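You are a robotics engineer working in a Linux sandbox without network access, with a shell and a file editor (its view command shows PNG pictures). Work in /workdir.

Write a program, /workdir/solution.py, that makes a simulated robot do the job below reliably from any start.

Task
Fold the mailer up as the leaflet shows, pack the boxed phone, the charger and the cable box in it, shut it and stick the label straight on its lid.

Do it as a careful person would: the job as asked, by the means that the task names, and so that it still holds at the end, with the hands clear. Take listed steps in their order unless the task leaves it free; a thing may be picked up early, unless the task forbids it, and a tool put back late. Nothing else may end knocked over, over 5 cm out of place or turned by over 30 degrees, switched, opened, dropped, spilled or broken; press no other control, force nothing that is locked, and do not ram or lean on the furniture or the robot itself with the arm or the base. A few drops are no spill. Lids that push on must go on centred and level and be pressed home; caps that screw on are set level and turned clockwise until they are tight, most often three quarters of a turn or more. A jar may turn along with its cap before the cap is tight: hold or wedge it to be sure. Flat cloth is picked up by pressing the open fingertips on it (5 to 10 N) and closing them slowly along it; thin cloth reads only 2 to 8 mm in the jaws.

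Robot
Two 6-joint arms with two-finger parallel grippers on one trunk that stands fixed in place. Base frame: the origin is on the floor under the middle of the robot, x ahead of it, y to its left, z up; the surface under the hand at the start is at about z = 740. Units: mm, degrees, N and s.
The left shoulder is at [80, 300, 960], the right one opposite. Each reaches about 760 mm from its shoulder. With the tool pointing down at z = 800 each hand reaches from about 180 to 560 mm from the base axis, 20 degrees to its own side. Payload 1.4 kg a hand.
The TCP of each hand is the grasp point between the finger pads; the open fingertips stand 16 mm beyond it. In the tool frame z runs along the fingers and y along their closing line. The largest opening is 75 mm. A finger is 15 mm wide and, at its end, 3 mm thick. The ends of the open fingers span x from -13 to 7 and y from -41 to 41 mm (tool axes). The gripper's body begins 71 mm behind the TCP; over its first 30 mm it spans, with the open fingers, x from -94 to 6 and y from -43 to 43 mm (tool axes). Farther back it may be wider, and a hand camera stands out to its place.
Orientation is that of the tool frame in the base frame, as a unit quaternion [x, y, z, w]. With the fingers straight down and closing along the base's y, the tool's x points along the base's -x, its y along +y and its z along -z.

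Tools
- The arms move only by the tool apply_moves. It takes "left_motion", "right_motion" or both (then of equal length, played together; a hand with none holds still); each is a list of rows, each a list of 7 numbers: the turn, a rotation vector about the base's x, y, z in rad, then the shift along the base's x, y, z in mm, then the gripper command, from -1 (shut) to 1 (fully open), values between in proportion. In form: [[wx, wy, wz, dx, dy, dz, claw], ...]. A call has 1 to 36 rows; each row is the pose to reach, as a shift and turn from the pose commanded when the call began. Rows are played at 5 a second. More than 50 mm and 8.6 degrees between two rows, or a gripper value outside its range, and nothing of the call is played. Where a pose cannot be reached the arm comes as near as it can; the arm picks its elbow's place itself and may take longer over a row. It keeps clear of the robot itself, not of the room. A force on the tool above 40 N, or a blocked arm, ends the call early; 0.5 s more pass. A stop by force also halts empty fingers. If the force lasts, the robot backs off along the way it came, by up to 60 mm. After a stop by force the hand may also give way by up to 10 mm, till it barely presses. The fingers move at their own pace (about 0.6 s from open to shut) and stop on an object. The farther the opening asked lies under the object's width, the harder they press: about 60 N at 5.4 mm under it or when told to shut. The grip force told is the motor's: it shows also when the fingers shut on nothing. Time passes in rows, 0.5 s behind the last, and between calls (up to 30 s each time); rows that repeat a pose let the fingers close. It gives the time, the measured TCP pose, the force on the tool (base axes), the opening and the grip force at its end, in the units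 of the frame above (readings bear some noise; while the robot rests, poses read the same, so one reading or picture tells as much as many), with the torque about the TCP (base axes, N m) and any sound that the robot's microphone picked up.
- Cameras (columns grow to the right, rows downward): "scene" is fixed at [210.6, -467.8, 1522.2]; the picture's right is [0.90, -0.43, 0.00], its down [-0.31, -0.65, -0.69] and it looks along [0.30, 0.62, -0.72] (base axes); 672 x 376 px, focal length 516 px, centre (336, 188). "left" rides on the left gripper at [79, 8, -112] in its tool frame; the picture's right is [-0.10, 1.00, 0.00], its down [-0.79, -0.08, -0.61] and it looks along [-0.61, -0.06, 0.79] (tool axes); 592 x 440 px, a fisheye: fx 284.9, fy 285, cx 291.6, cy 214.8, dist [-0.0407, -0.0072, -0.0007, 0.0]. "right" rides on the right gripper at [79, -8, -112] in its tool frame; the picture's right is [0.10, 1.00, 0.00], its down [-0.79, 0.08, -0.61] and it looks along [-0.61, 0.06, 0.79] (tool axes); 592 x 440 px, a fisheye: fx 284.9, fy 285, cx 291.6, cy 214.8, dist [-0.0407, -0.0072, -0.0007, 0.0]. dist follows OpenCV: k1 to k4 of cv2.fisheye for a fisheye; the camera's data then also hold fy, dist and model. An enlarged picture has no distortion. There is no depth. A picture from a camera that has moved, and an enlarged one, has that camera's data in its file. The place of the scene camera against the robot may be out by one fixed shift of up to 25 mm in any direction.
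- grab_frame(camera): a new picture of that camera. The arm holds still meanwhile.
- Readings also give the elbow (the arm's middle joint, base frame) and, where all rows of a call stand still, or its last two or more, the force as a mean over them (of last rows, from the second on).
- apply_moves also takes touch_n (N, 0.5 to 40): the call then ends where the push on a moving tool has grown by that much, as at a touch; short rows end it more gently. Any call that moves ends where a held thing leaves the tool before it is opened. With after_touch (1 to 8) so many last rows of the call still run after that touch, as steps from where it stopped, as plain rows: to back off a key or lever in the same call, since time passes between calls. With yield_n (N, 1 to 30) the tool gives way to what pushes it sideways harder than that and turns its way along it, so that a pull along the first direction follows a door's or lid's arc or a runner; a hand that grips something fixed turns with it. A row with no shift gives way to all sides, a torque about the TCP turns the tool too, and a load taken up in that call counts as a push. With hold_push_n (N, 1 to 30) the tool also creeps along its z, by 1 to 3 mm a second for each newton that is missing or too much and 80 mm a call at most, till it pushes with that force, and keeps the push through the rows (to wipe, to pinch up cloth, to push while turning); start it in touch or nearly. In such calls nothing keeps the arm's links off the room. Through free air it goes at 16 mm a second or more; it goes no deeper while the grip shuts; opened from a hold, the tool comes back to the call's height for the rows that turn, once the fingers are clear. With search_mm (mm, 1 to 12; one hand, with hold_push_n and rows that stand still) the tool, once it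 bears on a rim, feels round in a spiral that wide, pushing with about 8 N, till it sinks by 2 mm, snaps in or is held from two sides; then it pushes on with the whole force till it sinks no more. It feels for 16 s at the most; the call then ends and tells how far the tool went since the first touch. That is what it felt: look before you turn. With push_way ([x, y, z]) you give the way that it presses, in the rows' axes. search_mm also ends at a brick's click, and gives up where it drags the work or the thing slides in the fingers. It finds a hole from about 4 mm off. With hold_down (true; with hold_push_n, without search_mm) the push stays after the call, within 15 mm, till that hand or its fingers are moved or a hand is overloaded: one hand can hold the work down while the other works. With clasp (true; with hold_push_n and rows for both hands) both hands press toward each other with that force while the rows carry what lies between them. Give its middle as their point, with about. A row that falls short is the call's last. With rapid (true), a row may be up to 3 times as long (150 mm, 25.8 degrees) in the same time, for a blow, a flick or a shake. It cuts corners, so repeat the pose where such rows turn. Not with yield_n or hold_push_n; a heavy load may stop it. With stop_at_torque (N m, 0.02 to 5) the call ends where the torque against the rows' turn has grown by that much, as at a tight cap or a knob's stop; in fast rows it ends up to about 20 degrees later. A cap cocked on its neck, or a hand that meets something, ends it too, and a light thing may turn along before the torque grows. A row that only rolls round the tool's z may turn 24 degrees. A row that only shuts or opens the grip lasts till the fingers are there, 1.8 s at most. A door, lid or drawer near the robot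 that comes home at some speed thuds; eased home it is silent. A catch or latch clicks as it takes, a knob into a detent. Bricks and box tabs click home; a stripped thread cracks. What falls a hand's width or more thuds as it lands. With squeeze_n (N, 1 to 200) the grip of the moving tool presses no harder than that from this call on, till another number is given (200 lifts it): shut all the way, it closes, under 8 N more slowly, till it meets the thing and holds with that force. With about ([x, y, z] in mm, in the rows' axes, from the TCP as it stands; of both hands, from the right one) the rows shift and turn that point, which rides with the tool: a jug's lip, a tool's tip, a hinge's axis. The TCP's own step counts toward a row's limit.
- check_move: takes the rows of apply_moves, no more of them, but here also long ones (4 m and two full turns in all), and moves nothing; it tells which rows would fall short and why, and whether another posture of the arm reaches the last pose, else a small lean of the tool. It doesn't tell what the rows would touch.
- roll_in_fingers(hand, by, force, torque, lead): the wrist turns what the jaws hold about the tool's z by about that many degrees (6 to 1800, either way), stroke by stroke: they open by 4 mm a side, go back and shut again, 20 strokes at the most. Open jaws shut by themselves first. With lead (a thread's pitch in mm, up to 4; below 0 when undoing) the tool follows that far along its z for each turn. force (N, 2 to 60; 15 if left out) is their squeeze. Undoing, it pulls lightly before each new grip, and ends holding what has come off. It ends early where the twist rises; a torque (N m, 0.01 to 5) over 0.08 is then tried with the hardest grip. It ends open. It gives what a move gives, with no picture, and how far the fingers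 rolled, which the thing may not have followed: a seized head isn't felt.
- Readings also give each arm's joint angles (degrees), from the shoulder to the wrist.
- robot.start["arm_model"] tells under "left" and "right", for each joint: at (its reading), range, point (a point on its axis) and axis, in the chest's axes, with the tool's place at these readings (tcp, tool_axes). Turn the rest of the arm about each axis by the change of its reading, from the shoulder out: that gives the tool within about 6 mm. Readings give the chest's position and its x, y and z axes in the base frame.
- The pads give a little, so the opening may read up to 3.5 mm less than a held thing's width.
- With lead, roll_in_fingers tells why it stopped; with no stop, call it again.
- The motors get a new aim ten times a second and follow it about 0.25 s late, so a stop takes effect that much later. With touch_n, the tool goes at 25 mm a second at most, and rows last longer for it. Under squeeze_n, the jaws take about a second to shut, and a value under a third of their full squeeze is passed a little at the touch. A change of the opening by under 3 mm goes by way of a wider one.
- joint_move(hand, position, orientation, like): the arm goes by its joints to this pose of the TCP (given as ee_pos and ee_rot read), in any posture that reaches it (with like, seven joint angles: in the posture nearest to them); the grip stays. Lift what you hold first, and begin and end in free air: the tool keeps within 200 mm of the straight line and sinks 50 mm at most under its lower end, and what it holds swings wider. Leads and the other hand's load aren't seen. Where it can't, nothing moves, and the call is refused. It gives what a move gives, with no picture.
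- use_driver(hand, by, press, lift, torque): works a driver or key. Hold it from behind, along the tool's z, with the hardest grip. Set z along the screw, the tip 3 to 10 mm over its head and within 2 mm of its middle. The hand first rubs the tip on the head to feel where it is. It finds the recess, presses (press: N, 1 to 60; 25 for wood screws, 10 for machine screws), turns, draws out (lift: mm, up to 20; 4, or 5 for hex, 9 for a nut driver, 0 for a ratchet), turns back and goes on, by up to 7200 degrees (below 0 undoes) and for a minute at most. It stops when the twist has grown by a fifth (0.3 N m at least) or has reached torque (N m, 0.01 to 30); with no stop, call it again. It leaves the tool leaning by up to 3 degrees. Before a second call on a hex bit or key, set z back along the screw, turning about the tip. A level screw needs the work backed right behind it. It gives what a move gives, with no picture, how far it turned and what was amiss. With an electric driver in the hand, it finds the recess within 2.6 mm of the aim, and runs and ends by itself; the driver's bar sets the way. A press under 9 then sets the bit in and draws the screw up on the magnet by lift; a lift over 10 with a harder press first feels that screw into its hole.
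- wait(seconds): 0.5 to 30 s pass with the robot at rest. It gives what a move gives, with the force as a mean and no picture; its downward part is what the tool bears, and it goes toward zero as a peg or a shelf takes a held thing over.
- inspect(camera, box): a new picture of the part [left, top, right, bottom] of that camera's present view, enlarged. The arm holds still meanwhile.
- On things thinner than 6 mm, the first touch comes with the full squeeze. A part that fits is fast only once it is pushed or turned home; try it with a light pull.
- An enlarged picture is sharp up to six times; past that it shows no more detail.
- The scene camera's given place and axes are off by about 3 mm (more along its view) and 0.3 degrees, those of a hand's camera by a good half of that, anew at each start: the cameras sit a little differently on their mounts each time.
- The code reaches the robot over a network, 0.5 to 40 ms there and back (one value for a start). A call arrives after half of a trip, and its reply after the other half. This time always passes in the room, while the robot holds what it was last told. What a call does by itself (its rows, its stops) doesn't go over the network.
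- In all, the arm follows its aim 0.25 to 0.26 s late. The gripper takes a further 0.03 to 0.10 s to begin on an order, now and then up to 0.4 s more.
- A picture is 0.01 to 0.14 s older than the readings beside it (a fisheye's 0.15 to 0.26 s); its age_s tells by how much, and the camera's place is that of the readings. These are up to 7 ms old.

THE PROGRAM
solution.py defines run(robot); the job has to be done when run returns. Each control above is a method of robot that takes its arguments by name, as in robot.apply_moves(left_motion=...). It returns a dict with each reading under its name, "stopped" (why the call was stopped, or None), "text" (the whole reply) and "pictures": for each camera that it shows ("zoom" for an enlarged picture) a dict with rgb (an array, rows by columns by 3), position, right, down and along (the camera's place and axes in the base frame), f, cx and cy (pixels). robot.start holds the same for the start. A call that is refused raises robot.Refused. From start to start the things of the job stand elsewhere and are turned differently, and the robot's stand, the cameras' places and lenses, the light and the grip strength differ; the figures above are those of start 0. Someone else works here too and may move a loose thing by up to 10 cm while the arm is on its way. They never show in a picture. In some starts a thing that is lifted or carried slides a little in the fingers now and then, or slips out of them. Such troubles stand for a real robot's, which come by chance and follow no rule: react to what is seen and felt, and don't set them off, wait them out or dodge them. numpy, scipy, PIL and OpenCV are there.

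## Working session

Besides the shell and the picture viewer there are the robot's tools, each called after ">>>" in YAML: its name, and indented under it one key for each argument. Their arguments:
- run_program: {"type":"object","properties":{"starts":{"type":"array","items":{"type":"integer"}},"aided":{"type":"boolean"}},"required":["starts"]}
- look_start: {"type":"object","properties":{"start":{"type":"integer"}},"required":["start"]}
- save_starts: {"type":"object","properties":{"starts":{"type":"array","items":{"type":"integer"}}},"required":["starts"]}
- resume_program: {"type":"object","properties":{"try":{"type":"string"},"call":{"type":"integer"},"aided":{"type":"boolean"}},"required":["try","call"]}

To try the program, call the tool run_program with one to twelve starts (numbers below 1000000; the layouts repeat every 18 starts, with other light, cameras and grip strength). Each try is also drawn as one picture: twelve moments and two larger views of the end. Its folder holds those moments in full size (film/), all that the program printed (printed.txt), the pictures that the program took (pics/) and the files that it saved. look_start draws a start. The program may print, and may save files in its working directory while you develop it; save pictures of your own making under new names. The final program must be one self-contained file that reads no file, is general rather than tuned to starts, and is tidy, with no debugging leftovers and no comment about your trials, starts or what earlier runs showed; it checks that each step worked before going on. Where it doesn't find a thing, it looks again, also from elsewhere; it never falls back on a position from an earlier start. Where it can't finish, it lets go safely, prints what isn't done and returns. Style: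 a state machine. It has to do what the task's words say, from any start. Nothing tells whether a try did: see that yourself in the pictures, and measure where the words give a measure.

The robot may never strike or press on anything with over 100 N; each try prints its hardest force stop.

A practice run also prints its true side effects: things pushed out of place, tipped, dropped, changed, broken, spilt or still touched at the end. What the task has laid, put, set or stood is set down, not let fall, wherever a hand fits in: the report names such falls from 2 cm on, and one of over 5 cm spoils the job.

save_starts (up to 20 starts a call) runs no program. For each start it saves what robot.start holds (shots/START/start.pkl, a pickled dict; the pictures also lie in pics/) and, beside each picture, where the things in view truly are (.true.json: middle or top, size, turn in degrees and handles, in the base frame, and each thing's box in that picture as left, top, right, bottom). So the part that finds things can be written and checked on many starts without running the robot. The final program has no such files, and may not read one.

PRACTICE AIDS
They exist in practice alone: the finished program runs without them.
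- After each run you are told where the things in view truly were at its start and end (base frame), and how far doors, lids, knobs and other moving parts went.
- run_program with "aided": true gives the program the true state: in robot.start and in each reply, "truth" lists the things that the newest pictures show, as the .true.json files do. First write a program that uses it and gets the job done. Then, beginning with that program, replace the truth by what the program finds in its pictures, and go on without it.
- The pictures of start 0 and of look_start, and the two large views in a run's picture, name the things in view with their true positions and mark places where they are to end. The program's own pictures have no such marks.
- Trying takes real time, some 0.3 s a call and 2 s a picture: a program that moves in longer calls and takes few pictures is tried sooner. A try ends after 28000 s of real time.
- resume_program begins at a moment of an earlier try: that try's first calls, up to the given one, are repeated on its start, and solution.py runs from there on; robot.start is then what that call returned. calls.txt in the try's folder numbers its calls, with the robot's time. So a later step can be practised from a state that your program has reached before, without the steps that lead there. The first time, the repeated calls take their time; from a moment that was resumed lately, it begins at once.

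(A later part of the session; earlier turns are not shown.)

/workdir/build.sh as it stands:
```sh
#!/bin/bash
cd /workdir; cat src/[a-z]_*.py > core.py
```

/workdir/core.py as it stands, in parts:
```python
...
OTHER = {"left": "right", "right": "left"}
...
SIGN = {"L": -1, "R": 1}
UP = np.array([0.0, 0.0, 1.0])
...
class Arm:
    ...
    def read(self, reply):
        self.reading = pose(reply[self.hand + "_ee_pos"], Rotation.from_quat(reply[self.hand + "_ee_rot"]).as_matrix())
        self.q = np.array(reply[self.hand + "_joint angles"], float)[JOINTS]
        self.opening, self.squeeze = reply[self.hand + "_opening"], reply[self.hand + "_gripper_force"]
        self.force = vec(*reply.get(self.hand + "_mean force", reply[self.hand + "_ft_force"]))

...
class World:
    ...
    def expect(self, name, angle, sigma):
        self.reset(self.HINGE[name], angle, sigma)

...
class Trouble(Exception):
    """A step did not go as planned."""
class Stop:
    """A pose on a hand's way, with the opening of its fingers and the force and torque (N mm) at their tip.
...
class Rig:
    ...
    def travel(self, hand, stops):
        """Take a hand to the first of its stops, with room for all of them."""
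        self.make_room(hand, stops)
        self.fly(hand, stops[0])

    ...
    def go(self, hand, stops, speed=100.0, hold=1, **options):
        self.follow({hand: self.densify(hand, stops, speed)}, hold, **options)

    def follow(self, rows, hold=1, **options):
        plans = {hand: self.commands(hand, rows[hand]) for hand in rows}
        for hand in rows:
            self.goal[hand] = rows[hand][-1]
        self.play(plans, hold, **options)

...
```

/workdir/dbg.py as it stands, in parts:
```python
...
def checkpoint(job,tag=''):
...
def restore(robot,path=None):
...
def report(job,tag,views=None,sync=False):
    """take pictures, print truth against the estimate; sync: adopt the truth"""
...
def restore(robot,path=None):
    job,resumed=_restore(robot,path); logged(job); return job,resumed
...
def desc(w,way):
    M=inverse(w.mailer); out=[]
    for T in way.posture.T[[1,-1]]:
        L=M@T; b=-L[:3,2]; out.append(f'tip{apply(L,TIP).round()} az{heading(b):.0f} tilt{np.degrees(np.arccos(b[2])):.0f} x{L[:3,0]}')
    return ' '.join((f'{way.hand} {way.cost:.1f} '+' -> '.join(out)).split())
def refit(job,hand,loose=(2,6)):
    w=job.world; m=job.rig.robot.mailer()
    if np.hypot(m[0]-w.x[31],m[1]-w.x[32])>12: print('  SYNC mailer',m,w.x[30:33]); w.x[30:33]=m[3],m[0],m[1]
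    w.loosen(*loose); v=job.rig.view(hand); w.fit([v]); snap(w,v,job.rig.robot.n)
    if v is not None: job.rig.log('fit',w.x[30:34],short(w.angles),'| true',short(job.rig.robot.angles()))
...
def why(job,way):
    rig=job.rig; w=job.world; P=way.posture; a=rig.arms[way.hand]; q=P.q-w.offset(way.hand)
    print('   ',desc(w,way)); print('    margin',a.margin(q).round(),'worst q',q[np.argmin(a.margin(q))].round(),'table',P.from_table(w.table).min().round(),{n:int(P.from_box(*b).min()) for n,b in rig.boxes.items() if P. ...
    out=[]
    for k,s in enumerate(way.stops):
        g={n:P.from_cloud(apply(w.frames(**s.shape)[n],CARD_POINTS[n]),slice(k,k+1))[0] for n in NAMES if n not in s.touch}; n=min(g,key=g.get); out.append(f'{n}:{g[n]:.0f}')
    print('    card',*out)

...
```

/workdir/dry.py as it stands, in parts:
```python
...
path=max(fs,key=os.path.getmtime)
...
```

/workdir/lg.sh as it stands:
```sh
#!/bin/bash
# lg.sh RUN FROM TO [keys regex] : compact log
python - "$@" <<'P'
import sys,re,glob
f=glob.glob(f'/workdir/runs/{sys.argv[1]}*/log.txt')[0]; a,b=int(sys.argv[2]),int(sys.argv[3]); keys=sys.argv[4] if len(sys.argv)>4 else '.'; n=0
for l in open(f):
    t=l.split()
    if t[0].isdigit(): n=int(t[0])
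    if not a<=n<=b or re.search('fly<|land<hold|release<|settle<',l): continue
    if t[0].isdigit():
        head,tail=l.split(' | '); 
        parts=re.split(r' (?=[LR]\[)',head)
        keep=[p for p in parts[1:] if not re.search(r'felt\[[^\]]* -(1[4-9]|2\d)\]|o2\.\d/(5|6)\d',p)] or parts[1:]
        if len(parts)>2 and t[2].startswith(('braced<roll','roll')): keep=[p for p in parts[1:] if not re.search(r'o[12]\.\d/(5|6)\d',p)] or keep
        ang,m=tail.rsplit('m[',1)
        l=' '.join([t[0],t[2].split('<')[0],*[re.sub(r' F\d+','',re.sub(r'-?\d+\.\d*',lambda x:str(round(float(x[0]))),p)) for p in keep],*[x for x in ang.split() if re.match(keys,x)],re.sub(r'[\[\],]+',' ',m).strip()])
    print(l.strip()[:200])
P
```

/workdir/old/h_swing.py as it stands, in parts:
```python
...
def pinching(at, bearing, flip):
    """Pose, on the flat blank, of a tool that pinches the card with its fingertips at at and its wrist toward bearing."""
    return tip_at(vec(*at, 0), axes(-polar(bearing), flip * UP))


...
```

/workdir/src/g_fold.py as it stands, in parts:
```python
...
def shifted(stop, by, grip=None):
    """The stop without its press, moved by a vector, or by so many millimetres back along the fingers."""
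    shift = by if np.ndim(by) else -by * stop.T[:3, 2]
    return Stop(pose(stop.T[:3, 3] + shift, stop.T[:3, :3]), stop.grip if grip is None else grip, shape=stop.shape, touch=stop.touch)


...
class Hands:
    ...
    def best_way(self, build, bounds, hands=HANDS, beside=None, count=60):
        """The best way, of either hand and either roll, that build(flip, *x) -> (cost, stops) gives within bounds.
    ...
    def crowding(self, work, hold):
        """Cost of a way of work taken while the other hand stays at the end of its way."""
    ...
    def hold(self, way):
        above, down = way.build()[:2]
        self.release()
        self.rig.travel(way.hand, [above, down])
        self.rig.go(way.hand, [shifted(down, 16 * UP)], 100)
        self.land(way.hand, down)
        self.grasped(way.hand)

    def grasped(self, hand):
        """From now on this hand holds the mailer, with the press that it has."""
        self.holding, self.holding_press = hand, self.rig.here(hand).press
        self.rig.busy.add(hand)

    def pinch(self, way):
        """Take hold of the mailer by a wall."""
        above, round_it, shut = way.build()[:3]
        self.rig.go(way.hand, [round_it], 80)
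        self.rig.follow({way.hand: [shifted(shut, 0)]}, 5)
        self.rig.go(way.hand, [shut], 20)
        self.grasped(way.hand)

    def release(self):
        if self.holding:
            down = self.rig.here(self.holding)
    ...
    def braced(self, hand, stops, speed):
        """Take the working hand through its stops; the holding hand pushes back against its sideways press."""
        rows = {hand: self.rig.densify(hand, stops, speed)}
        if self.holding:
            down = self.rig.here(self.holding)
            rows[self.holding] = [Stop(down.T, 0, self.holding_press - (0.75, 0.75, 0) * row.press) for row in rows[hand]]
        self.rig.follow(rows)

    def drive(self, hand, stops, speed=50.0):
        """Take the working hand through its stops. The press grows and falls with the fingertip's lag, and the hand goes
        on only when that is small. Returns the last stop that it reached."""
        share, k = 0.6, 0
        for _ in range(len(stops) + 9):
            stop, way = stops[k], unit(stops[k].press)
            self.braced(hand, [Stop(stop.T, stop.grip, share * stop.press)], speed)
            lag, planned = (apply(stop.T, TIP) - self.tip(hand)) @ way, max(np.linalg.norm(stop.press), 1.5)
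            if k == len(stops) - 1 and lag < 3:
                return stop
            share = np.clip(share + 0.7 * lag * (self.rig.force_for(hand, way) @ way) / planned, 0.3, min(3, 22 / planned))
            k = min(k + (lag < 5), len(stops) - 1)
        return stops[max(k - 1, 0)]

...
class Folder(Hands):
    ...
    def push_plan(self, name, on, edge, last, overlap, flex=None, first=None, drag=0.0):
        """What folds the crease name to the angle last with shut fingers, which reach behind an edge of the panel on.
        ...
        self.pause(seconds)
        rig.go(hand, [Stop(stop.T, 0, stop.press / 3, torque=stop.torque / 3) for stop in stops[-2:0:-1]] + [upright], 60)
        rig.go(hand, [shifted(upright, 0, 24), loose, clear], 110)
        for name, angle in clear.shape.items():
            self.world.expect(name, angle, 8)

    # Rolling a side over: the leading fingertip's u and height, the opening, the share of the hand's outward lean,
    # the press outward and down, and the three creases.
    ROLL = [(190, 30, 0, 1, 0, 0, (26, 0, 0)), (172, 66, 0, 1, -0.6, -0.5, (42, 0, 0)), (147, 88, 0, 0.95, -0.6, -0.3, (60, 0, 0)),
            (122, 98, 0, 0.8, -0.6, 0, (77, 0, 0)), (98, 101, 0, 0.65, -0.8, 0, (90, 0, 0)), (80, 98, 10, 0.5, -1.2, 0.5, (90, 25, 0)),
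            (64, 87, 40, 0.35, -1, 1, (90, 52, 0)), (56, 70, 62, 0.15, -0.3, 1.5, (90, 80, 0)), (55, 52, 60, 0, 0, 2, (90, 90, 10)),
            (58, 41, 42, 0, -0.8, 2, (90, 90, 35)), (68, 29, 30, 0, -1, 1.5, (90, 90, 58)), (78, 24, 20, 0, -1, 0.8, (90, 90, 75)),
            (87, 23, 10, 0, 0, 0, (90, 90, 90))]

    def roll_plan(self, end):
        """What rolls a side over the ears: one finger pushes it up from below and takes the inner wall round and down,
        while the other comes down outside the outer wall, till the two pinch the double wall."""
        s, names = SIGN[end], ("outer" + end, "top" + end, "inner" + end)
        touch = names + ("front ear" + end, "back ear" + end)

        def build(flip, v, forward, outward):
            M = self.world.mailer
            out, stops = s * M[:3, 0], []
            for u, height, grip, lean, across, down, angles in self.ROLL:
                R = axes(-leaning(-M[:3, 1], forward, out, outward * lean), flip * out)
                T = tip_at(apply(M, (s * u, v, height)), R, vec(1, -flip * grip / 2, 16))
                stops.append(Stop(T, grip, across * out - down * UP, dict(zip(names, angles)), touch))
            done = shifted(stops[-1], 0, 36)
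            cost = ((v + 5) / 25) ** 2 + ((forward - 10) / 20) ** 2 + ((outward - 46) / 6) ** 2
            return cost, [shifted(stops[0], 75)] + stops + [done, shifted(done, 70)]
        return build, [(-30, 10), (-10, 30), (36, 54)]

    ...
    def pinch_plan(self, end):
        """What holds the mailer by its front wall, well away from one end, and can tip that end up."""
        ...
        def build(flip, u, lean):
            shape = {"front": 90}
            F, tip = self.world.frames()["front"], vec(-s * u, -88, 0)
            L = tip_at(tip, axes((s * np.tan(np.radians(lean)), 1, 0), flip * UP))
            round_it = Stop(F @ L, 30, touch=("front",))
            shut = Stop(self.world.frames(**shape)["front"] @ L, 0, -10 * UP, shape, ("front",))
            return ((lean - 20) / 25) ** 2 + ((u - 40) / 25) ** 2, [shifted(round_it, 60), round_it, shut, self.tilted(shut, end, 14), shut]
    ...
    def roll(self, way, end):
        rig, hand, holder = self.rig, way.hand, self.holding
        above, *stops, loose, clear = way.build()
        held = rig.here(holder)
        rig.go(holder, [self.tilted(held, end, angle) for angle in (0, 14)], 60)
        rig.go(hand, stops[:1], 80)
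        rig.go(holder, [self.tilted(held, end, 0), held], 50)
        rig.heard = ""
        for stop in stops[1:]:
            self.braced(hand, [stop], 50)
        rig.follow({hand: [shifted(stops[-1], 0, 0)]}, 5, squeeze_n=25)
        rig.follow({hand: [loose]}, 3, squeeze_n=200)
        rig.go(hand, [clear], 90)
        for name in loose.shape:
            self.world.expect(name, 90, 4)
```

View /workdir/runs/066_start10/pics/277_left.png

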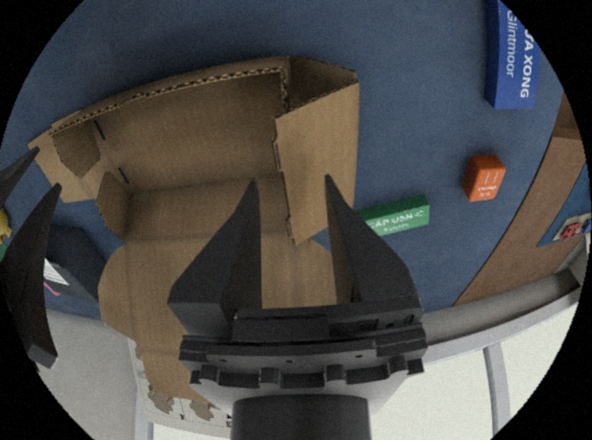

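```bash
cd /workdir && sed -n '/^def build_panels\|^PANELS\|^HALF_CARD/,/^def cast/p' src/a_geom.py | head -120
```

```text
HALF_CARD = 1.5


def make_panels():
    def mirrored(half):
        return half + [(-u, v) for u, v in half[::-1]]

    def arc(centre, radius, first, last, count):
        return [tuple(centre + radius * polar(a)[:2]) for a in np.linspace(first, last, count)]

    table = {
        "base": (None, None, None, mirrored([(96.2, -57.5), (96.2, 57.5)])),
        "front": ("base", (0, -57.5), (0, -1), mirrored(arc((0, -116.3), 10.7, 90, 0, 4) + [(93, -116.3), (93, -57.5)])),
        "back": ("base", (0, 57.5), (0, 1), mirrored([(93, 57.5), (93, 116.6)])),
        "lid": ("back", (0, 116.6), (0, 1), mirrored([(85.2, 116.6), (85.2, 228.3)])),
        "flap": ("lid", (0, 228.3), (0, 1), mirrored([(80.4, 228.3)] + arc((58.4, 258.2), 22, 0, 90, 5)))}
    ear = vec((93, 60.4), (142, 60.4), (146.3, 64.5), (146.3, 98.4), (121, 112), (93, 114))
    wing = vec((85.2, 119), (95.3, 120.6), (107.2, 127.8), (117.8, 138.4), (134.8, 165.2), (134.8, 203.7), (85.2, 220.8))
    inner = vec((162.1, 54.7), (218.8, 52), (218.8, 41), (220.9, 38.5), (220.9, 21.5), (218.8, 19))
    for end, s in (("R", 1), ("L", -1)):
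        def strip(u0, v0, u1, v1):
            return [(s * u0, -v0), (s * u1, -v1), (s * u1, v1), (s * u0, v0)]
        table["front ear" + end] = ("front", (93 * s, 0), (s, 0), ear * (s, -1))
        table["back ear" + end] = ("back", (93 * s, 0), (s, 0), ear * (s, 1))
        table["wing" + end] = ("lid", (84.9 * s, 0), (s, 0), wing * (s, 1))
        table["outer" + end] = ("base", (96.2 * s, 0), (s, 0), strip(96.2, 58.5, 155.4, 58.5))
        table["top" + end] = ("outer" + end, (155.4 * s, 0), (s, 0), strip(155.4, 54.7, 162.1, 54.7))
        table["inner" + end] = ("top" + end, (162.1 * s, 0), (s, 0), np.concatenate([inner * (s, -1), inner[::-1] * (s, 1)]))
    panels = {}
    for name, (parent, hinge, out, poly) in table.items():
        poly = np.array(poly, float)
        u, v = poly.T
        anticlockwise = (u * np.roll(v, -1) - v * np.roll(u, -1)).sum() > 0
        panels[name] = {"parent": parent, "poly": poly if anticlockwise else poly[::-1], "carries": []}
        if parent:
            panels[name].update(hinge=vec(*hinge, 0), out=vec(*out, 0), axis=cross(vec(*out, 0), UP))
    for k, name in enumerate(panels):
        while name:
            panels[name]["carries"].append(k)
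            name = panels[name]["parent"]
    return panels


PANELS = make_panels()
NAMES = list(PANELS)
HINGES = NAMES[1:]
CUT, SLOT = -1, -2


def edge_samples(step=5.0):
    """Points along all cuts and creases: their panel, what lies across (a panel, CUT or SLOT), place, way out."""
    rows = []
    for k, name in enumerate(NAMES):
        poly = PANELS[name]["poly"]
        for a, b in zip(poly, np.roll(poly, -1, 0)):
            length = np.linalg.norm(b - a)
            out = vec(b[1] - a[1], a[0] - b[0]) / max(length, 1e-9)
            count = int(length / step + 0.25)
            for f in (np.arange(count) + 0.5) / max(count, 1):
                p = a + (b - a) * f
                across = [j for j, n in enumerate(NAMES) if j != k and inside(PANELS[n]["poly"], p[None] + 0.7 * out)[0]]
                if not across or NAMES[across[0]] == PANELS[name]["parent"]:
                    rows.append((k, across[0] if across else CUT, *p, 0, *out, 0))
    for s in (1, -1):
        for v in (-39, -33, -27, -21, 21, 27, 33, 39):
            rows += [(0, SLOT, 87.3 * s, v, 0, s, 0, 0), (0, SLOT, 92 * s, v, 0, -s, 0, 0)]
    rows = np.array(rows)
    return rows[:, 0].astype(int), rows[:, 1].astype(int), rows[:, 2:5], rows[:, 5:8]


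EDGE_PANEL, EDGE_ACROSS, EDGE_AT, EDGE_OUT = edge_samples()
AGAINST_ROOM, AGAINST_CARD, CREASE = 0, 1, 2


def panel_frames(T, angles):
    frames = {"base": T}
    for name in HINGES:
        panel = PANELS[name]
        R = turn(panel["axis"] * angles.get(name, 0.0))
        frames[name] = frames[panel["parent"]] @ pose(panel["hinge"] - R @ panel["hinge"], R)
    return frames


def cast(frames, eye, P):
```

```bash
cd /workdir
python - <<'E'
import re
s=open('src/g_fold.py').read()
s=s.replace('''            shape = {"front": 90}
            F, tip''','''            shape = {"front": 87}
            F, tip''')
s=s.replace('''        self.rig.go(way.hand, [shut], 20)
        self.grasped(way.hand)
''','''        self.rig.go(way.hand, [shut], 20)
        self.grasped(way.hand)
        for name, angle in shut.shape.items():
            self.world.expect(name, angle, 2)
''')
s=s.replace('''            if k == len(stops) - 1 and lag < 3:
                return stop
''','''            if k == len(stops) - 1 and lag < 3:
                return stop
            if lag > 25:
                break
''')
open('src/g_fold.py','w').write(s)
s=open('dbg.py').read()
s+='''
def do_side(job,e,steps='fbnr'):
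    f=job.folder; rig=job.rig; w=job.world; h={'L':'left','R':'right'}[e]; s=SIGN[e]
    roll=f.best_way(*f.roll_plan(e),[h]); hold=f.best_way(*f.pinch_plan(e),[OTHER[h]],lambda way:f.crowding(roll,way),30)
    print('roll',e,desc(w,roll),'\\n  hold',desc(w,hold).split('->')[0],f.crowding(roll,hold))
    if roll.cost+hold.cost>100: why(job,roll); why(job,hold); raise Trouble('no way')
    if not f.holding: rig.travel(hold.hand,hold.stops); refit(job,hold.hand,(1,3)); f.pinch(hold)
    def push(name,plans,sec):
        way=min((f.best_way(*f.push_plan(name,*p),[h],lambda way:f.crowding(way,hold)) for p in plans),key=lambda way:way.cost)
        print(name,desc(w,way),f.crowding(way,hold))
        if way.cost>100: why(job,way); raise Trouble('no way')
        rig.travel(h,way.stops); refit(job,h,(1,3)); f.push(way,name,sec); report(job,name,(h,),sync=True)
    n='front ear'+e
    if 'f' in steps: push(n,[(n,((146.3*s,-72),(146.3*s,-95)),146,16),(n,((128*s,-108),(138*s,-108)),146,22)],6)
    n='back ear'+e
    if 'b' in steps: push(n,[(n,((146.3*s,72),(146.3*s,90)),146,16,None,None,8)],6)
    if 'n' in steps: push('back',[('back',((93*s,90),(93*s,108)),93,14)],1)
    checkpoint(job,'ears')
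    if 'r' in steps:
        rig.travel(h,roll.stops); refit(job,h,(1,3)); f.roll(roll,e); f.release()
'''
open('dbg.py','w').write(s)
E
./build.sh
cat > solution.py <<'E'
import sys; sys.path.insert(0,'/workdir')
from dbg import *
def run(robot):
    job,resumed=restore(robot); rig=job.rig; w=rig.world; f=job.folder; robot=rig.robot
    do_side(job,'L'); report(job,'roll',('scene','left'),sync=True); print(rig.heard)
    checkpoint(job,'left')
E
python dry.py 065_start10 102
```

```text
roll L left 0.0 tip[-190. -9. 30.] az-169 tilt46 x[ 0. -1. -0.2] -> tip[-92. -22. 92.] az-90 tilt11 x[-0. -1. -0.2] 
  hold right 0.1 tip[ 43. -62. 30.] az-15 tilt28 x[ 0.9 0.1 -0.5]  0.0
front earL left 0.3 tip[-113. -78. 35.] az-180 tilt44 x[-0.7 0.2 -0.7] -> tip[-60. -28. 32.] az-180 tilt44 x[-0.7 0.2 -0.7] 0.0
front earL
back earL left 3.8 tip[-148. 93. 19.] az-140 tilt55 x[ 0.6 -0.8 -0.1] -> tip[-61. 34. 15.] az-140 tilt55 x[ 0.6 -0.8 -0.1] 0.0
back earL
back left 3.2 tip[-98. 82. 29.] az-136 tilt55 x[ 0.8 -0.6 0.3] -> tip[-90. 70. 30.] az-136 tilt55 x[ 0.8 -0.6 0.3] 0.0
back
roll

dry ok 6.084306508
```

>>> resume_program:
  try: "065_start10"
  call: 102
  aided: true

```text
start 10: the program ran to its end; ended at 352 s after 74 calls; force stops 0; side effects: none; picture: runs/067_start10/film.png
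truly, at the start (base frame, mm): mailer middle [359.0, -2.0, 741.0], turned -91.0 degrees; boxed phone middle [293.0, 288.0, 750.0], turned -84.0 degrees; mailer inside top [363.0, -2.0, 743.0], turned -91.0 degrees; charger middle [450.0, 286.0, 753.0], turned 91.0 degrees; cable box middle [505.0, 185.0, 749.0], turned 11.0 degrees; label middle [465.0, -295.0, 815.0], turned -103.0 degrees; mailer right outer wall middle [357.0, -128.0, 741.0], turned to -0.0 degrees (shut 90.0, open 0.0); mailer left inner wall middle [363.0, 190.0, 741.0], turned to 0.0 degrees (shut 90.0, open 0.0); mailer right front ear middle [272.0, -118.0, 741.0], turned to -0.0 degrees (shut 90.0, open 0.0); mailer right wall top middle [357.0, -160.0, 741.0], turned to 0.0 degrees (shut 90.0, open 0.0); mailer left wall top middle [362.0, 157.0, 741.0], turned to 0.0 degrees (shut 90.0, open 0.0); mailer front wall middle [273.0, 0.0, 741.0], turned to 0.0 degrees (shut 90.0, open 0.0); mailer right inner wall middle [356.0, -193.0, 741.0], turned to 0.0 degrees (shut 90.0, open 0.0); mailer left outer wall middle [362.0, 124.0, 741.0], turned to -0.0 degrees (shut 90.0, open 0.0); mailer left front ear middle [276.0, 118.0, 741.0], turned to -0.0 degrees (shut 90.0, open 0.0); mailer right back ear middle [443.0, -121.0, 741.0], turned to 0.0 degrees (shut 90.0, open 0.0)
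truly, at the end (base frame, mm): mailer middle [380.0, -9.0, 741.0], turned -95.0 degrees; boxed phone middle [293.0, 288.0, 750.0], turned -84.0 degrees; mailer inside top [384.0, -9.0, 743.0], turned -95.0 degrees; charger middle [450.0, 286.0, 753.0], turned 91.0 degrees; cable box middle [505.0, 185.0, 749.0], turned 11.0 degrees; label middle [465.0, -295.0, 815.0], turned -103.0 degrees; mailer left inner wall middle [389.0, 96.0, 805.0], turned to 58.1 degrees (shut 90.0, open 0.0); mailer left wall top middle [392.0, 123.0, 791.0], turned to 49.5 degrees (shut 90.0, open 0.0); mailer left front ear middle [352.0, 87.0, 773.0], turned to 89.2 degrees (shut 90.0, open 0.0); mailer right front ear middle [309.0, -122.0, 769.0], turned to -0.7 degrees (shut 90.0, open 0.0); mailer left outer wall middle [390.0, 106.0, 765.0], turned to 51.3 degrees (shut 90.0, open 0.0); mailer left back ear middle [423.0, 82.0, 772.0], turned to 87.8 degrees (shut 90.0, open 0.0); mailer front wall middle [319.0, -4.0, 770.0], turned to 82.2 degrees (shut 90.0, open 0.0); mailer left lid wing middle [475.0, 90.0, 853.0], turned to 0.0 degrees (shut 90.0, open 0.0); mailer right outer wall middle [370.0, -134.0, 742.0], turned to 0.7 degrees (shut 90.0, open 0.0); mailer lid middle [465.0, -16.0, 852.0], turned to -16.0 degrees (shut 90.0, open 0.0)
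truly, parts that move: mailer right outer wall turns from 90 (shut) to 0 (open) degrees: -0 at the start, -0 to 2.5 on the way, 0.7 at the end; mailer left inner wall turns from 90 (shut) to 0 (open) degrees: 0 at the start, -1.4 to 109.7 on the way, 58.1 at the end; mailer right front ear turns from 90 (shut) to 0 (open) degrees: -0 at the start, -5.7 to -0 on the way, -0.7 at the end; mailer right wall top turns from 90 (shut) to 0 (open) degrees: 0 at the start, -0.1 to 6.3 on the way, 1.3 at the end; mailer left wall top turns from 90 (shut) to 0 (open) degrees: 0 at the start, -1.6 to 91.9 on the way, 49.5 at the end; mailer front wall turns from 90 (shut) to 0 (open) degrees: 0 at the start, 0 to 138.7 on the way, 82.2 at the end; mailer right inner wall turns from 90 (shut) to 0 (open) degrees: 0 at the start, -0.1 to 0 on the way, -0 at the end; mailer left outer wall turns from 90 (shut) to 0 (open) degrees: -0 at the start, -3 to 90.5 on the way, 51.3 at the end
roll L left 0.0 tip[-190. -9. 30.] az-169 tilt46 x[ 0. -1. -0.2] -> tip[-92. -22. 92.] az-90 tilt11 x[-0. -1. -0.2] 
  hold right 0.1 tip[ 43. -62. 30.] az-15 tilt28 x[ 0.9 0.1 -0.5]  0.0
front earL left 0.3 tip[-126. -81. 32.] az168 tilt29 x[ 0.9 -0.2 0.5] -> tip[-55. -28. 31.] az168 tilt29 x[ 0.9 -0.2 0.5] 0.0
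front earL #125 true: front=86 feL=91 beL=-11 back=81 [382, 0, 741, -93, 0] L[-134.5  -19.1   70.8] R[ 36.6 -59.7  29.9]
  mailer moved [-92.2 374.3  -4.4]
back earL left 8.2 tip[-152. 93. 18.] az-129 tilt52 x[ 0.7 -0.7 -0.2] -> tip[-62. 37. 18.] az-129 tilt52 x[ 0.7 -0.7 -0.2] 0.0
back earL #143 true: front=86 feL=91 beL=90 back=76 [382, -1, 741, -93, 0] L[-136.2   -0.    57.7] R[ 34.8 -61.4  29.8]
  mailer moved [-92.9 376.4  -6.7]
back left 3.7 tip[-100. 84. 22.] az-131 tilt55 x[ 0.8 -0.6 0. ] -> tip[-91. 70. 25.] az-131 tilt55 x[ 0.8 -0.6 0. ] 0.0
back #151 true: beL=90 front=86 feL=91 back=84 [382, -1, 741, -93, 0] L[-117.1   49.9   47.6] R[ 36.4 -64.1  29.7]
  mailer moved [-93.8 379.6  -6.6]
== CK ears call 152 t=318 cpu=8
roll #175 true: innerL=58 topL=50 feL=89 outerL=51 beL=88 front=82 lid=-16 [380, -9, 741, -95, 0] L[-91.7 -21.2  93.4] R[ 69.1 -59.8  94.6]
  mailer moved [-95.1 372.9  -6.7]

== CK left call 176 t=352 cpu=9
```

```bash
cd /workdir && ./lg.sh 067 152 180 'outerL|topL|innerL|front|beL|feL|back' | cut -c1-170
```

```text
fit [-95.1 372.9  -6.7 738.8] front=86 back=83 lid=-16 beR=-11 feL=91 beL=90 | true front=86 back=84 feL=91 beR=-11
155 roll R[51 -59 46] e[3 1 2] felt[-1 0 -1] o2/59 front=85 back=83 feL=91 376  -9 -92  10
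156 roll L[-197 -7 29] e[-7 1 -1] felt[3 0 -1] front=85 topL=-2 outerL=-3 back=83 feL=91 beL=90 381  -17 -94  9
157 roll R[43 -58 30] e[4 1 -1] felt[-2 1 -13] o2/59 innerL=10 front=87 topL=11 outerL=10 feL=91 back=82 beL=90 380  -10 -95  0
158 braced L[-178 -4 64] e[-6 4 -2] felt[2 -1 0] innerL=10 front=88 topL=11 outerL=29 feL=91 beL=90 back=82 380  -10 -95  1
159 braced L[-148 -6 87] e[-1 3 -1] felt[0 -1 1] innerL=7 front=87 topL=8 outerL=52 feL=91 beL=90 back=82 380  -10 -95  0
160 braced L[-123 -6 98] e[-1 2 0] felt[1 0 -1] innerL=6 front=87 topL=7 outerL=68 feL=91 beL=90 back=82 380  -10 -95  0
161 braced L[-97 -8 102] e[1 1 1] felt[1 0 -1] innerL=5 front=87 topL=6 outerL=83 feL=91 beL=90 back=82 380  -10 -95  0
162 braced L[-83 -8 100] e[2 0 4] felt[1 0 -2] o10/0 innerL=10 front=87 topL=12 outerL=90 feL=91 beL=90 back=82 380  -10 -95  0
163 braced L[-78 -7 87] e[6 0 5] felt[0 0 -3] o40/0 innerL=14 topL=36 front=87 outerL=90 feL=91 beL=90 back=82 380  -10 -95  0
164 braced L[-78 -7 71] e[8 1 4] felt[-1 0 -3] o62/1 topL=62 innerL=12 front=87 feL=91 outerL=90 beL=90 back=82 380  -10 -95  0
165 braced L[-78 -8 56] e[7 1 4] felt[-1 1 -4] o60/0 topL=73 innerL=29 feL=91 outerL=90 front=87 beL=90 back=83 380  -10 -95  0
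166 braced L[-74 -7 45] e[5 1 4] felt[0 1 -4] o42/0 topL=83 innerL=34 outerL=90 feL=91 front=87 beL=90 back=83 380  -9 -95  0
167 braced L[-80 -5 31] e[3 4 2] felt[1 0 -2] o28/1 innerL=57 topL=92 outerL=90 feL=91 front=87 beL=90 back=84 380  -9 -95  0
168 braced L[-85 -4 29] e[3 4 5] felt[1 0 -3] o19/9 innerL=71 outerL=89 topL=92 feL=89 beL=90 front=87 back=85 380  -9 -95  0
169 braced L[-88 -4 28] e[4 4 6] felt[0 0 -2] o12/22 innerL=104 outerL=90 topL=70 feL=90 beL=90 front=87 back=84 380  -9 -95  0
170 roll L[-89 -2 29] e[3 6 6] felt[0 0 -2] o9/36 innerL=110 outerL=90 topL=70 feL=90 beL=90 front=87 back=84 380  -9 -95  0
171 roll L[-90 -5 26] e[2 4 3] felt[0 0 -1] o36/0 outerL=88 innerL=90 feL=89 topL=70 front=87 beL=89 back=84 380  -9 -95  0
172 roll L[-92 -20 93] e[0 2 1] felt[0 0 -1] o36/0 front=87 innerL=58 topL=50 feL=89 outerL=51 beL=88 back=84 380  -9 -95  0
```

```bash
cd /workdir
python - <<'E'
s=open('src/g_fold.py').read()
old=s[s.index("    ROLL = [("):s.index("    def roll_plan")]
new='''    ROLL = [(228, 32, 0, 1, 0, 0, (14, 0, 0)), (195, 30, 0, 1, 0, 0, (26, 0, 0)), (172, 66, 0, 1, -0.6, -0.5, (42, 0, 0)),
            (147, 88, 0, 0.95, -0.6, -0.3, (60, 0, 0)), (122, 98, 0, 0.8, -0.6, 0, (77, 0, 0)), (98, 101, 0, 0.65, -0.8, 0, (90, 0, 0)),
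            (80, 98, 10, 0.5, -0.9, 0.8, (90, 25, 0)), (64, 87, 40, 0.35, -0.4, 1.5, (90, 52, 0)), (56, 70, 62, 0.15, 0.3, 2, (90, 80, 0)),
            (55, 54, 60, 0, 0.6, 2.5, (90, 90, 10)), (58, 43, 42, 0, 0, 2.5, (90, 90, 35)), (68, 33, 30, 0, -0.3, 2, (90, 90, 58)),
            (78, 26, 20, 0, -0.3, 3, (90, 90, 75)), (87, 20, 10, 0, 0, 5, (90, 90, 90))]

'''
s=s.replace(old,new)
s=s.replace("[shifted(stops[0], 75)] + stops + [done","[shifted(stops[0], 60)] + stops + [done")
s=s.replace('''        rig.go(hand, stops[:1], 80)
''','''        rig.go(hand, stops[:2], 80)
''')
s=s.replace('''        for stop in stops[1:]:
            self.braced(hand, [stop], 50)
        rig.follow({hand: [shifted(stops[-1], 0, 0)]}, 5, squeeze_n=25)
''','''        for stop in stops[2:]:
            self.braced(hand, [stop], 50)
        rig.follow({hand: [Stop(stops[-1].T, 0, stops[-1].press)]}, 5, squeeze_n=12)
        for force in (10, 15, 20):
            rig.go(hand, [Stop(stops[-1].T, 0, -force * UP)], 20)
        rig.go(hand, [shifted(stops[-1], 0, 0)], 20)
''')
open('src/g_fold.py','w').write(s)
E
./build.sh
cat > solution.py <<'E'
import sys; sys.path.insert(0,'/workdir')
from dbg import *
def run(robot):
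    job,resumed=restore(robot); rig=job.rig; w=rig.world; f=job.folder; robot=rig.robot
    do_side(job,'L','r'); report(job,'roll',('scene','left'),sync=True); print(rig.heard)
    checkpoint(job,'left')
E
python dry.py 067_start10 152
```

```text
roll L left 0.0 tip[-228. -7. 32.] az-168 tilt47 x[ 0. -1. -0.2] -> tip[-92. -23. 88.] az-90 tilt13 x[-0. -1. -0.2] 
  hold right 0.1 tip[ 44. -60. 30.] az-8 tilt27 x[ 0.9 0. -0.5]  0.0
roll

dry ok 2.480144874
```

>>> resume_program:
  try: "067_start10"
  call: 152
  aided: true

```text
start 10: the program ran to its end; ended at 361 s after 29 calls; force stops 0; side effects: none; picture: runs/068_start10/film.png
truly, at the start (base frame, mm): mailer middle [359.0, -2.0, 741.0], turned -91.0 degrees; boxed phone middle [293.0, 288.0, 750.0], turned -84.0 degrees; mailer inside top [363.0, -2.0, 743.0], turned -91.0 degrees; charger middle [450.0, 286.0, 753.0], turned 91.0 degrees; cable box middle [505.0, 185.0, 749.0], turned 11.0 degrees; label middle [465.0, -295.0, 815.0], turned -103.0 degrees; mailer right outer wall middle [357.0, -128.0, 741.0], turned to -0.0 degrees (shut 90.0, open 0.0); mailer left inner wall middle [363.0, 190.0, 741.0], turned to 0.0 degrees (shut 90.0, open 0.0); mailer right front ear middle [272.0, -118.0, 741.0], turned to -0.0 degrees (shut 90.0, open 0.0); mailer right wall top middle [357.0, -160.0, 741.0], turned to 0.0 degrees (shut 90.0, open 0.0); mailer left wall top middle [362.0, 157.0, 741.0], turned to 0.0 degrees (shut 90.0, open 0.0); mailer front wall middle [273.0, 0.0, 741.0], turned to 0.0 degrees (shut 90.0, open 0.0); mailer right inner wall middle [356.0, -193.0, 741.0], turned to 0.0 degrees (shut 90.0, open 0.0); mailer left outer wall middle [362.0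, 124.0, 741.0], turned to -0.0 degrees (shut 90.0, open 0.0); mailer left front ear middle [276.0, 118.0, 741.0], turned to -0.0 degrees (shut 90.0, open 0.0); mailer right back ear middle [443.0, -121.0, 741.0], turned to 0.0 degrees (shut 90.0, open 0.0)
truly, at the end (base frame, mm): mailer middle [378.0, 1.0, 741.0], turned -93.0 degrees; boxed phone middle [293.0, 288.0, 750.0], turned -84.0 degrees; mailer inside top [382.0, 1.0, 743.0], turned -93.0 degrees; charger middle [450.0, 286.0, 753.0], turned 91.0 degrees; cable box middle [505.0, 185.0, 749.0], turned 11.0 degrees; label middle [465.0, -295.0, 815.0], turned -103.0 degrees; mailer left wall top middle [383.0, 94.0, 801.0], turned to 82.8 degrees (shut 90.0, open 0.0); mailer left front ear middle [350.0, 96.0, 771.0], turned to 89.5 degrees (shut 90.0, open 0.0); mailer left inner wall middle [383.0, 90.0, 772.0], turned to 96.4 degrees (shut 90.0, open 0.0); mailer left outer wall middle [383.0, 97.0, 771.0], turned to 89.5 degrees (shut 90.0, open 0.0); mailer right front ear middle [312.0, -114.0, 770.0], turned to -0.6 degrees (shut 90.0, open 0.0); mailer left back ear middle [418.0, 92.0, 772.0], turned to 89.5 degrees (shut 90.0, open 0.0); mailer left lid wing middle [467.0, 102.0, 853.0], turned to 0.0 degrees (shut 90.0, open 0.0); mailer front wall middle [319.0, 4.0, 771.0], turned to 87.1 degrees (shut 90.0, open 0.0); mailer right outer wall middle [370.0, -125.0, 742.0], turned to 0.7 degrees (shut 90.0, open 0.0); mailer lid middle [461.0, -4.0, 852.0], turned to -16.1 degrees (shut 90.0, open 0.0)
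truly, parts that move: mailer right outer wall turns from 90 (shut) to 0 (open) degrees: -0 at the start, -0 to 2.5 on the way, 0.7 at the end; mailer left inner wall turns from 90 (shut) to 0 (open) degrees: 0 at the start, 0 to 108.9 on the way, 96.4 at the end; mailer right front ear turns from 90 (shut) to 0 (open) degrees: -0 at the start, -0.9 to -0 on the way, -0.6 at the end; mailer right wall top turns from 90 (shut) to 0 (open) degrees: 0 at the start, 0 to 6.3 on the way, 1.3 at the end; mailer left wall top turns from 90 (shut) to 0 (open) degrees: 0 at the start, 0 to 91.1 on the way, 82.8 at the end; mailer front wall turns from 90 (shut) to 0 (open) degrees: 0 at the start, 0 to 87.8 on the way, 87.1 at the end; mailer right inner wall turns from 90 (shut) to 0 (open) degrees: 0 at the start, 0 to 0.9 on the way, 0.9 at the end; mailer left outer wall turns from 90 (shut) to 0 (open) degrees: -0 at the start, -0 to 90.5 on the way, 89.5 at the end
roll L left 0.0 tip[-228. -7. 32.] az-168 tilt47 x[ 0. -1. -0.2] -> tip[-92. -23. 88.] az-90 tilt13 x[-0. -1. -0.2] 
  hold right 0.1 tip[ 44. -60. 30.] az-8 tilt27 x[ 0.9 0. -0.5]  0.0
== CK ears call 153 t=320 cpu=2
TEXT 173 ['heard: click, click']
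roll #180 true: topL=83 feL=90 innerL=96 outerL=90 beL=90 front=87 lid=-16 [378, 1, 741, -93, 0] L[-92.3 -21.2  90.6] R[ 68.8 -58.3  95.6]
  mailer moved [-95.1 371.9  -6.3]
heard: click, click
== CK left call 181 t=361 cpu=3
```

```bash
cd /workdir && ./lg.sh 068 152 190 'outerL|topL|innerL|back' | cut -c1-170
```

```text
fit [-95.1 371.9  -6.3 738.8] front=86 back=83 lid=-16 beR=-11 feL=91 beL=90 | true front=86 back=84 feL=91 beR=-11
156 roll R[51 -58 46] e[3 0 2] felt[-1 -1 0] o2/59 back=83 376  -9 -92  10
157 roll L[-195 -11 30] e[0 -4 0] felt[1 0 -1] back=83 377  -9 -92  10
158 roll R[35 -60 30] e[-4 -1 -1] felt[1 1 -10] o2/59 innerL=8 topL=8 outerL=18 back=83 377  1 -93  0
159 braced L[-173 -8 65] e[-1 -1 -1] felt[1 0 0] innerL=8 topL=8 outerL=39 back=83 377  1 -93  1
160 braced L[-148 -8 86] e[-1 0 -2] felt[1 0 -1] innerL=6 topL=7 outerL=58 back=83 377  1 -93  0
161 braced L[-122 -7 98] e[0 0 0] felt[1 0 0] innerL=6 topL=6 outerL=74 back=83 377  1 -93  0
162 braced L[-98 -7 102] e[0 0 1] felt[1 0 -1] innerL=5 topL=6 outerL=89 back=83 377  1 -93  0
163 braced L[-85 -6 99] e[0 0 3] felt[1 0 -3] o10/0 innerL=13 topL=19 outerL=90 back=83 377  1 -93  0
164 braced L[-80 -6 85] e[4 0 3] felt[0 0 -3] o40/0 innerL=14 topL=43 outerL=90 377  1 -93  0
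165 braced L[-84 -6 68] e[2 0 1] felt[-1 0 -3] o62/0 innerL=13 topL=72 outerL=85 back=83 377  1 -93  0
166 braced L[-82 -7 56] e[3 0 2] felt[-1 0 -4] o60/0 innerL=15 topL=85 outerL=87 back=83 377  1 -93  0
167 braced L[-84 -8 46] e[-4 -1 3] felt[1 1 -4] o42/0 topL=88 innerL=28 outerL=90 back=84 377  1 -93  0
168 braced L[-88 -7 38] e[-6 0 5] felt[2 0 -5] o30/2 topL=90 innerL=49 outerL=90 back=84 377  1 -93  0
169 braced L[-92 -6 32] e[-4 1 6] felt[1 0 -6] o23/3 topL=91 innerL=65 outerL=90 back=85 377  1 -93  0
170 braced L[-96 -7 27] e[-4 0 7] felt[1 1 -10] o14/49 innerL=100 outerL=90 topL=72 back=85 377  1 -93  0
171 roll L[-98 -7 27] e[-6 0 7] felt[1 1 -10] o9/14 innerL=109 outerL=90 topL=71 back=85 378  0 -93  0
172 roll L[-98 -7 26] e[-6 0 6] felt[1 1 -14] o9/16 innerL=103 outerL=90 topL=77 back=85 378  0 -93  0
173 roll L[-98 -7 25] e[-6 0 5] felt[1 1 -18] o9/16 innerL=100 outerL=90 topL=80 back=85 378  0 -93  0
174 roll L[-99 -9 7] e[-7 -2 -13] felt[-1 -2 -13] o9/12 outerL=90 innerL=97 topL=83 back=85 378  1 -93  0
175 roll L[-98 -8 8] e[-6 0 -12] felt[-1 -2 7] o9/10 outerL=90 innerL=97 topL=83 back=85 378  1 -93  0
176 roll L[-91 -6 22] e[1 1 2] felt[0 0 -1] o36/0 innerL=96 outerL=90 topL=83 back=85 378  1 -93  0
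177 roll L[-92 -20 90 ] e[0 3 2] felt[0 0 -1] o36/0 topL=83 innerL=96 outerL=90 back=85 378  1 -93  0
```

```bash
cd /workdir
sed -n '/^class World/,$p' src/d_world.py
```

```text
class World:
    """Kalman filter over the arms' joint offsets (a lasting part and one that changes with the posture),
    the scene camera's mount, the mailer's place and its hinge angles."""

    OFFSET = {"left": slice(0, 6), "right": slice(12, 18)}
    LOCAL = {"left": slice(6, 12), "right": slice(18, 24)}
    SCENE = slice(24, 30)
    MAILER = slice(30, 34)                                  # yaw, x, y, height of the table
    HINGE = {name: 34 + k for k, name in enumerate(HINGES)}
    SIZE = 34 + len(HINGES)
    LOCAL_SIGMA = vec(0.15, 0.17, 0.22, 0.4, 0.4, 0.4)
    HAND_SCATTER = vec(0.1, 0.1, 0.1, 0.3, 0.3, 0.3)        # of a hand's camera about its calibrated pose

    def __init__(self, arms):
        self.arms, self.shapes = arms, {}
        self.x = np.zeros(self.SIZE)
        self.x[33] = 740.0
        self.tip_marks = {hand: [] for hand in HANDS}       # shifts of a hand's camera on its mount, one a picture
        arm = [0.8, 0.8, 1.2, 2.5, 2.5, 2.5, *self.LOCAL_SIGMA]
        self.P = np.diag(vec(*arm, *arm, 0.3, 0.3, 0.3, 14, 14, 14, 5, 20, 20, 1, *[0.05] * len(HINGES)) ** 2)

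    @property
    def table(self):
        return self.x[33]

    @property
    def mailer(self):
        return pose(self.x[31:34] + HALF_CARD * UP, yaw_turn(self.x[30]))

    @property
    def angles(self):
        return {name: self.x[k] for name, k in self.HINGE.items()}

    def frames(self, **changed):
        key = self.x.tobytes(), tuple(sorted(changed.items()))
        if key not in self.shapes:
            if len(self.shapes) > 300:
                self.shapes.clear()
            self.shapes[key] = panel_frames(self.mailer, {**self.angles, **changed})
        return self.shapes[key]

    def doubt(self, name):
        return np.sqrt(self.P[self.HINGE[name], self.HINGE[name]])

    def reset(self, k, value, sigma):
        self.x[k] = value
        self.P[k, :] = self.P[:, k] = 0
        self.P[k, k] = sigma ** 2

    def expect(self, name, angle, sigma):
        self.reset(self.HINGE[name], angle, sigma)

    def loosen(self, turn_sigma, shift_sigma):
        """The mailer may have moved by about this much."""
        self.P[[30, 31, 32], [30, 31, 32]] += vec(turn_sigma, shift_sigma, shift_sigma) ** 2

    def offset(self, hand):
        return self.x[self.OFFSET[hand]] + self.x[self.LOCAL[hand]]

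    def drift(self, hand, degrees):
        """An arm's joints have moved so far: what was known of its local offsets fades."""
        local, kept = self.LOCAL[hand], np.exp(-degrees / 70 - 0.03)
        self.x[local] *= kept
        self.P[local, :] *= kept
        self.P[:, local] *= kept
        self.P[local, local] += np.diag((1 - kept ** 2) * self.LOCAL_SIGMA ** 2)

    def true_joints(self, hand, q, way):
        return q + self.offset(hand) - LASH * way

    def tool(self, hand):
        arm = self.arms[hand]
        return self.correction(hand, arm.q, arm.way) @ arm.reading

    def correction(self, hand, q, way):
        arm = self.arms[hand]
        return arm.forward(self.true_joints(hand, q, way)) @ inverse(arm.forward(q))

    def placed(self, view):
        """The picture with its camera's best known place, the point it turns about, and how the state moves it."""
        J = np.zeros((6, self.SIZE))
        if view.camera == "scene":
            J[:, self.SCENE] = np.eye(6)
            return moved(view.raw, twist(self.x[self.SCENE], view.raw["position"])), view.raw["position"], J
        arm, q = self.arms[view.camera], self.true_joints(view.camera, view.q, view.way)
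        T = arm.forward(q)
        mount = np.median(self.tip_marks[view.camera] or [np.zeros(3)], 0)
        J[:, self.OFFSET[view.camera]] = J[:, self.LOCAL[view.camera]] = arm.jacobian(q, T[:3, 3])
        return moved(view.raw, twist(view.rest, T[:3, 3]) @ T @ pose(mount) @ inverse(arm.forward(view.q))), T[:3, 3], J

    def pic(self, view):
        return self.placed(view)[0]

    def support(self, views, frames, panels=None, reach=1.5):
        """How well the pictures show the edges of these panels: above 0 for each point with an edge, below without."""
        total = 0.0
        for view in views:
            pic = self.pic(view)
            _, Q, X, kind = visible_edges(frames, pic["position"], panels)
            if len(Q):
                _, strength, free, _ = view.edge_strength(pic, Q, X, kind, reach)
                full = np.where(kind == AGAINST_ROOM, 0.3, 0.15)
                total += ((np.minimum(strength.max(1) / full, 1) - 0.35) * np.where(kind == AGAINST_ROOM, 1, 0.6) * free).sum()
        return total

    def scan(self, views, name, low, high, step=3.0, panels=None):
        """Set a hinge to the angle within low..high that the pictures support best."""
        tried = np.arange(low, high + 0.1, step)
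        panels = PANELS[name]["carries"] if panels is None else panels
        scores = [self.support(views, self.frames(**{name: a}), panels, 2.0) for a in tried]
        best = int(np.argmax(scores))
        if scores[best] > 1.5:
            self.expect(name, tried[best], 2 * step)
        return scores[best]

    def aim(self, view, span):
        """Turn a picture's camera by up to span degrees so that the mailer's outline comes to lie on the card's."""
        pic, centre, _ = self.placed(view)
        _, Q, X, kind = visible_edges(self.frames(), pic["position"])
        Q, X = Q[kind == AGAINST_ROOM][::2], X[kind == AGAINST_ROOM][::2]
        if len(Q) < 10:
            return
        for step, extent in ((1.0, span), (0.4, 1.0)):
            pic = self.pic(view)
            grid = np.arange(-extent, extent + 0.01, step)
            tried = np.array([pic["right"] * a + pic["down"] * b + pic["along"] * c
                              for a in grid for b in grid for c in (-extent / 2, 0, extent / 2)])
            width = np.linalg.norm(Q - pic["position"], axis=1)[:, None] * np.radians(step) * 1.2
            turns = Rotation.from_rotvec(-np.radians(tried)).as_matrix()
            P = np.einsum("kij,nj->kni", turns, np.concatenate([Q - X * width, Q + X * width]) - centre) + centre
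            m = view.sample(project(P.reshape(-1, 3), pic).reshape(len(tried), -1, 2))
            within, beyond = m[:, :len(Q)], m[:, len(Q):]
            score = ((within[..., 2] - beyond[..., 2]) * within[..., 3] * beyond[..., 3]).sum(1)
            view.rest[:3] += tried[np.argmax(score - 0.02 * len(Q) * (np.linalg.norm(tried, axis=1) / span) ** 2)]

    def edge_equations(self, views, reach):
        """For each usable edge point: how the unknowns move it, its offset from the edge found, its weight, its panel."""
        frames, parts = self.frames(), []
        for i, view in enumerate(views):
            pic, centre, by_state = self.placed(view)
            panel, Q, X, kind = visible_edges(frames, pic["position"])
            if not len(Q):
                continue
            t, strength, free, scale = view.edge_strength(pic, Q, X, kind, reach)
            peak = np.zeros(strength.shape, bool)
            peak[:, 1:-1] = (strength[:, 1:-1] >= strength[:, :-2]) & (strength[:, 1:-1] > strength[:, 2:])
            score = np.minimum(strength, 0.5) * peak * np.exp(-0.72 * (t / reach) ** 2)
            rows, j = np.arange(len(Q)), np.clip(score.argmax(1), 1, len(t) - 2)
            before, at, after = strength[rows, j - 1], strength[rows, j], strength[rows, j + 1]
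            offset = t[j] + 0.25 * np.clip((before - after) / np.minimum(before - 2 * at + after, -1e-6), -1, 1)
            weight = np.clip((score[rows, j] > 0) * (at - 0.03) / 0.15, 0, 1) * np.where(kind == AGAINST_ROOM, 1, 0.35)
            G = X * scale[:, None]
            by_camera = -np.hstack([np.radians(cross(Q - centre, G)), G])
            J = np.zeros((len(Q), self.SIZE + 6 * len(views)))
            J[:, :self.SIZE] = by_camera @ by_state
            J[:, self.SIZE + 6 * i:self.SIZE + 6 * i + 6] = by_camera
            J[:, self.MAILER] = np.column_stack([np.radians(cross(Q - frames["base"][:3, 3], G)[:, 2]), G])
            for name, k in self.HINGE.items():
                carried, F = np.isin(panel, PANELS[name]["carries"]), frames[name]
                swing = cross(F[:3, :3] @ PANELS[name]["axis"], Q[carried] - apply(F, PANELS[name]["hinge"]))
                J[carried, k] = np.radians((swing * G[carried]).sum(1))
            parts.append((J[free], offset[free], weight[free], panel[free]))
        return [np.concatenate(part) for part in zip(*parts)]

    def fit(self, views, reaches=(8, 5, 3, 2, 2), scatter=1.0):
        """Update the state from the mailer's edges in the views. Returns the edge points found and looked for, by panel."""
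        sigma = np.concatenate([self.HAND_SCATTER * (scatter if v.camera != "scene" else 1e-3) for v in views])
        size = self.SIZE + len(sigma)
        prior = np.zeros((size, size))
        prior[:self.SIZE, :self.SIZE] = np.linalg.inv(self.P)
        prior[self.SIZE:, self.SIZE:] = np.diag(sigma ** -2.0)
        mean = np.concatenate([self.x, np.zeros(len(sigma))])
        found = sought = np.zeros(len(NAMES), int)
        A = prior
        for reach in reaches:
            equations = self.edge_equations(views, reach)
            if not equations:
                break
            J, offset, weight, panel = equations
            x = np.concatenate([self.x] + [v.rest for v in views])
            step = np.zeros(size)
            for width in (0.7 * reach, 0.4 * reach, 0.3 * reach, max(0.6, 0.2 * reach)):
                W = weight / (1 + ((offset - J @ step) / width) ** 2) / (1.2 + 0.3 * width) ** 2
                A = J.T @ (J * W[:, None]) + prior
                step = np.linalg.solve(A, J.T @ (W * offset) - prior @ (x - mean))
            x += step
            self.x = x[:self.SIZE]
            for view, rest in zip(views, x[self.SIZE:].reshape(-1, 6)):
                view.rest = rest
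            good = (weight > 0.05) & (np.abs(offset - J @ step) < 1.3)
            found, sought = np.bincount(panel[good], minlength=len(NAMES)), np.bincount(panel, minlength=len(NAMES))
        self.P = np.linalg.inv(A)[:self.SIZE, :self.SIZE]
        self.P = (self.P + self.P.T) / 2
        return found, sought
```

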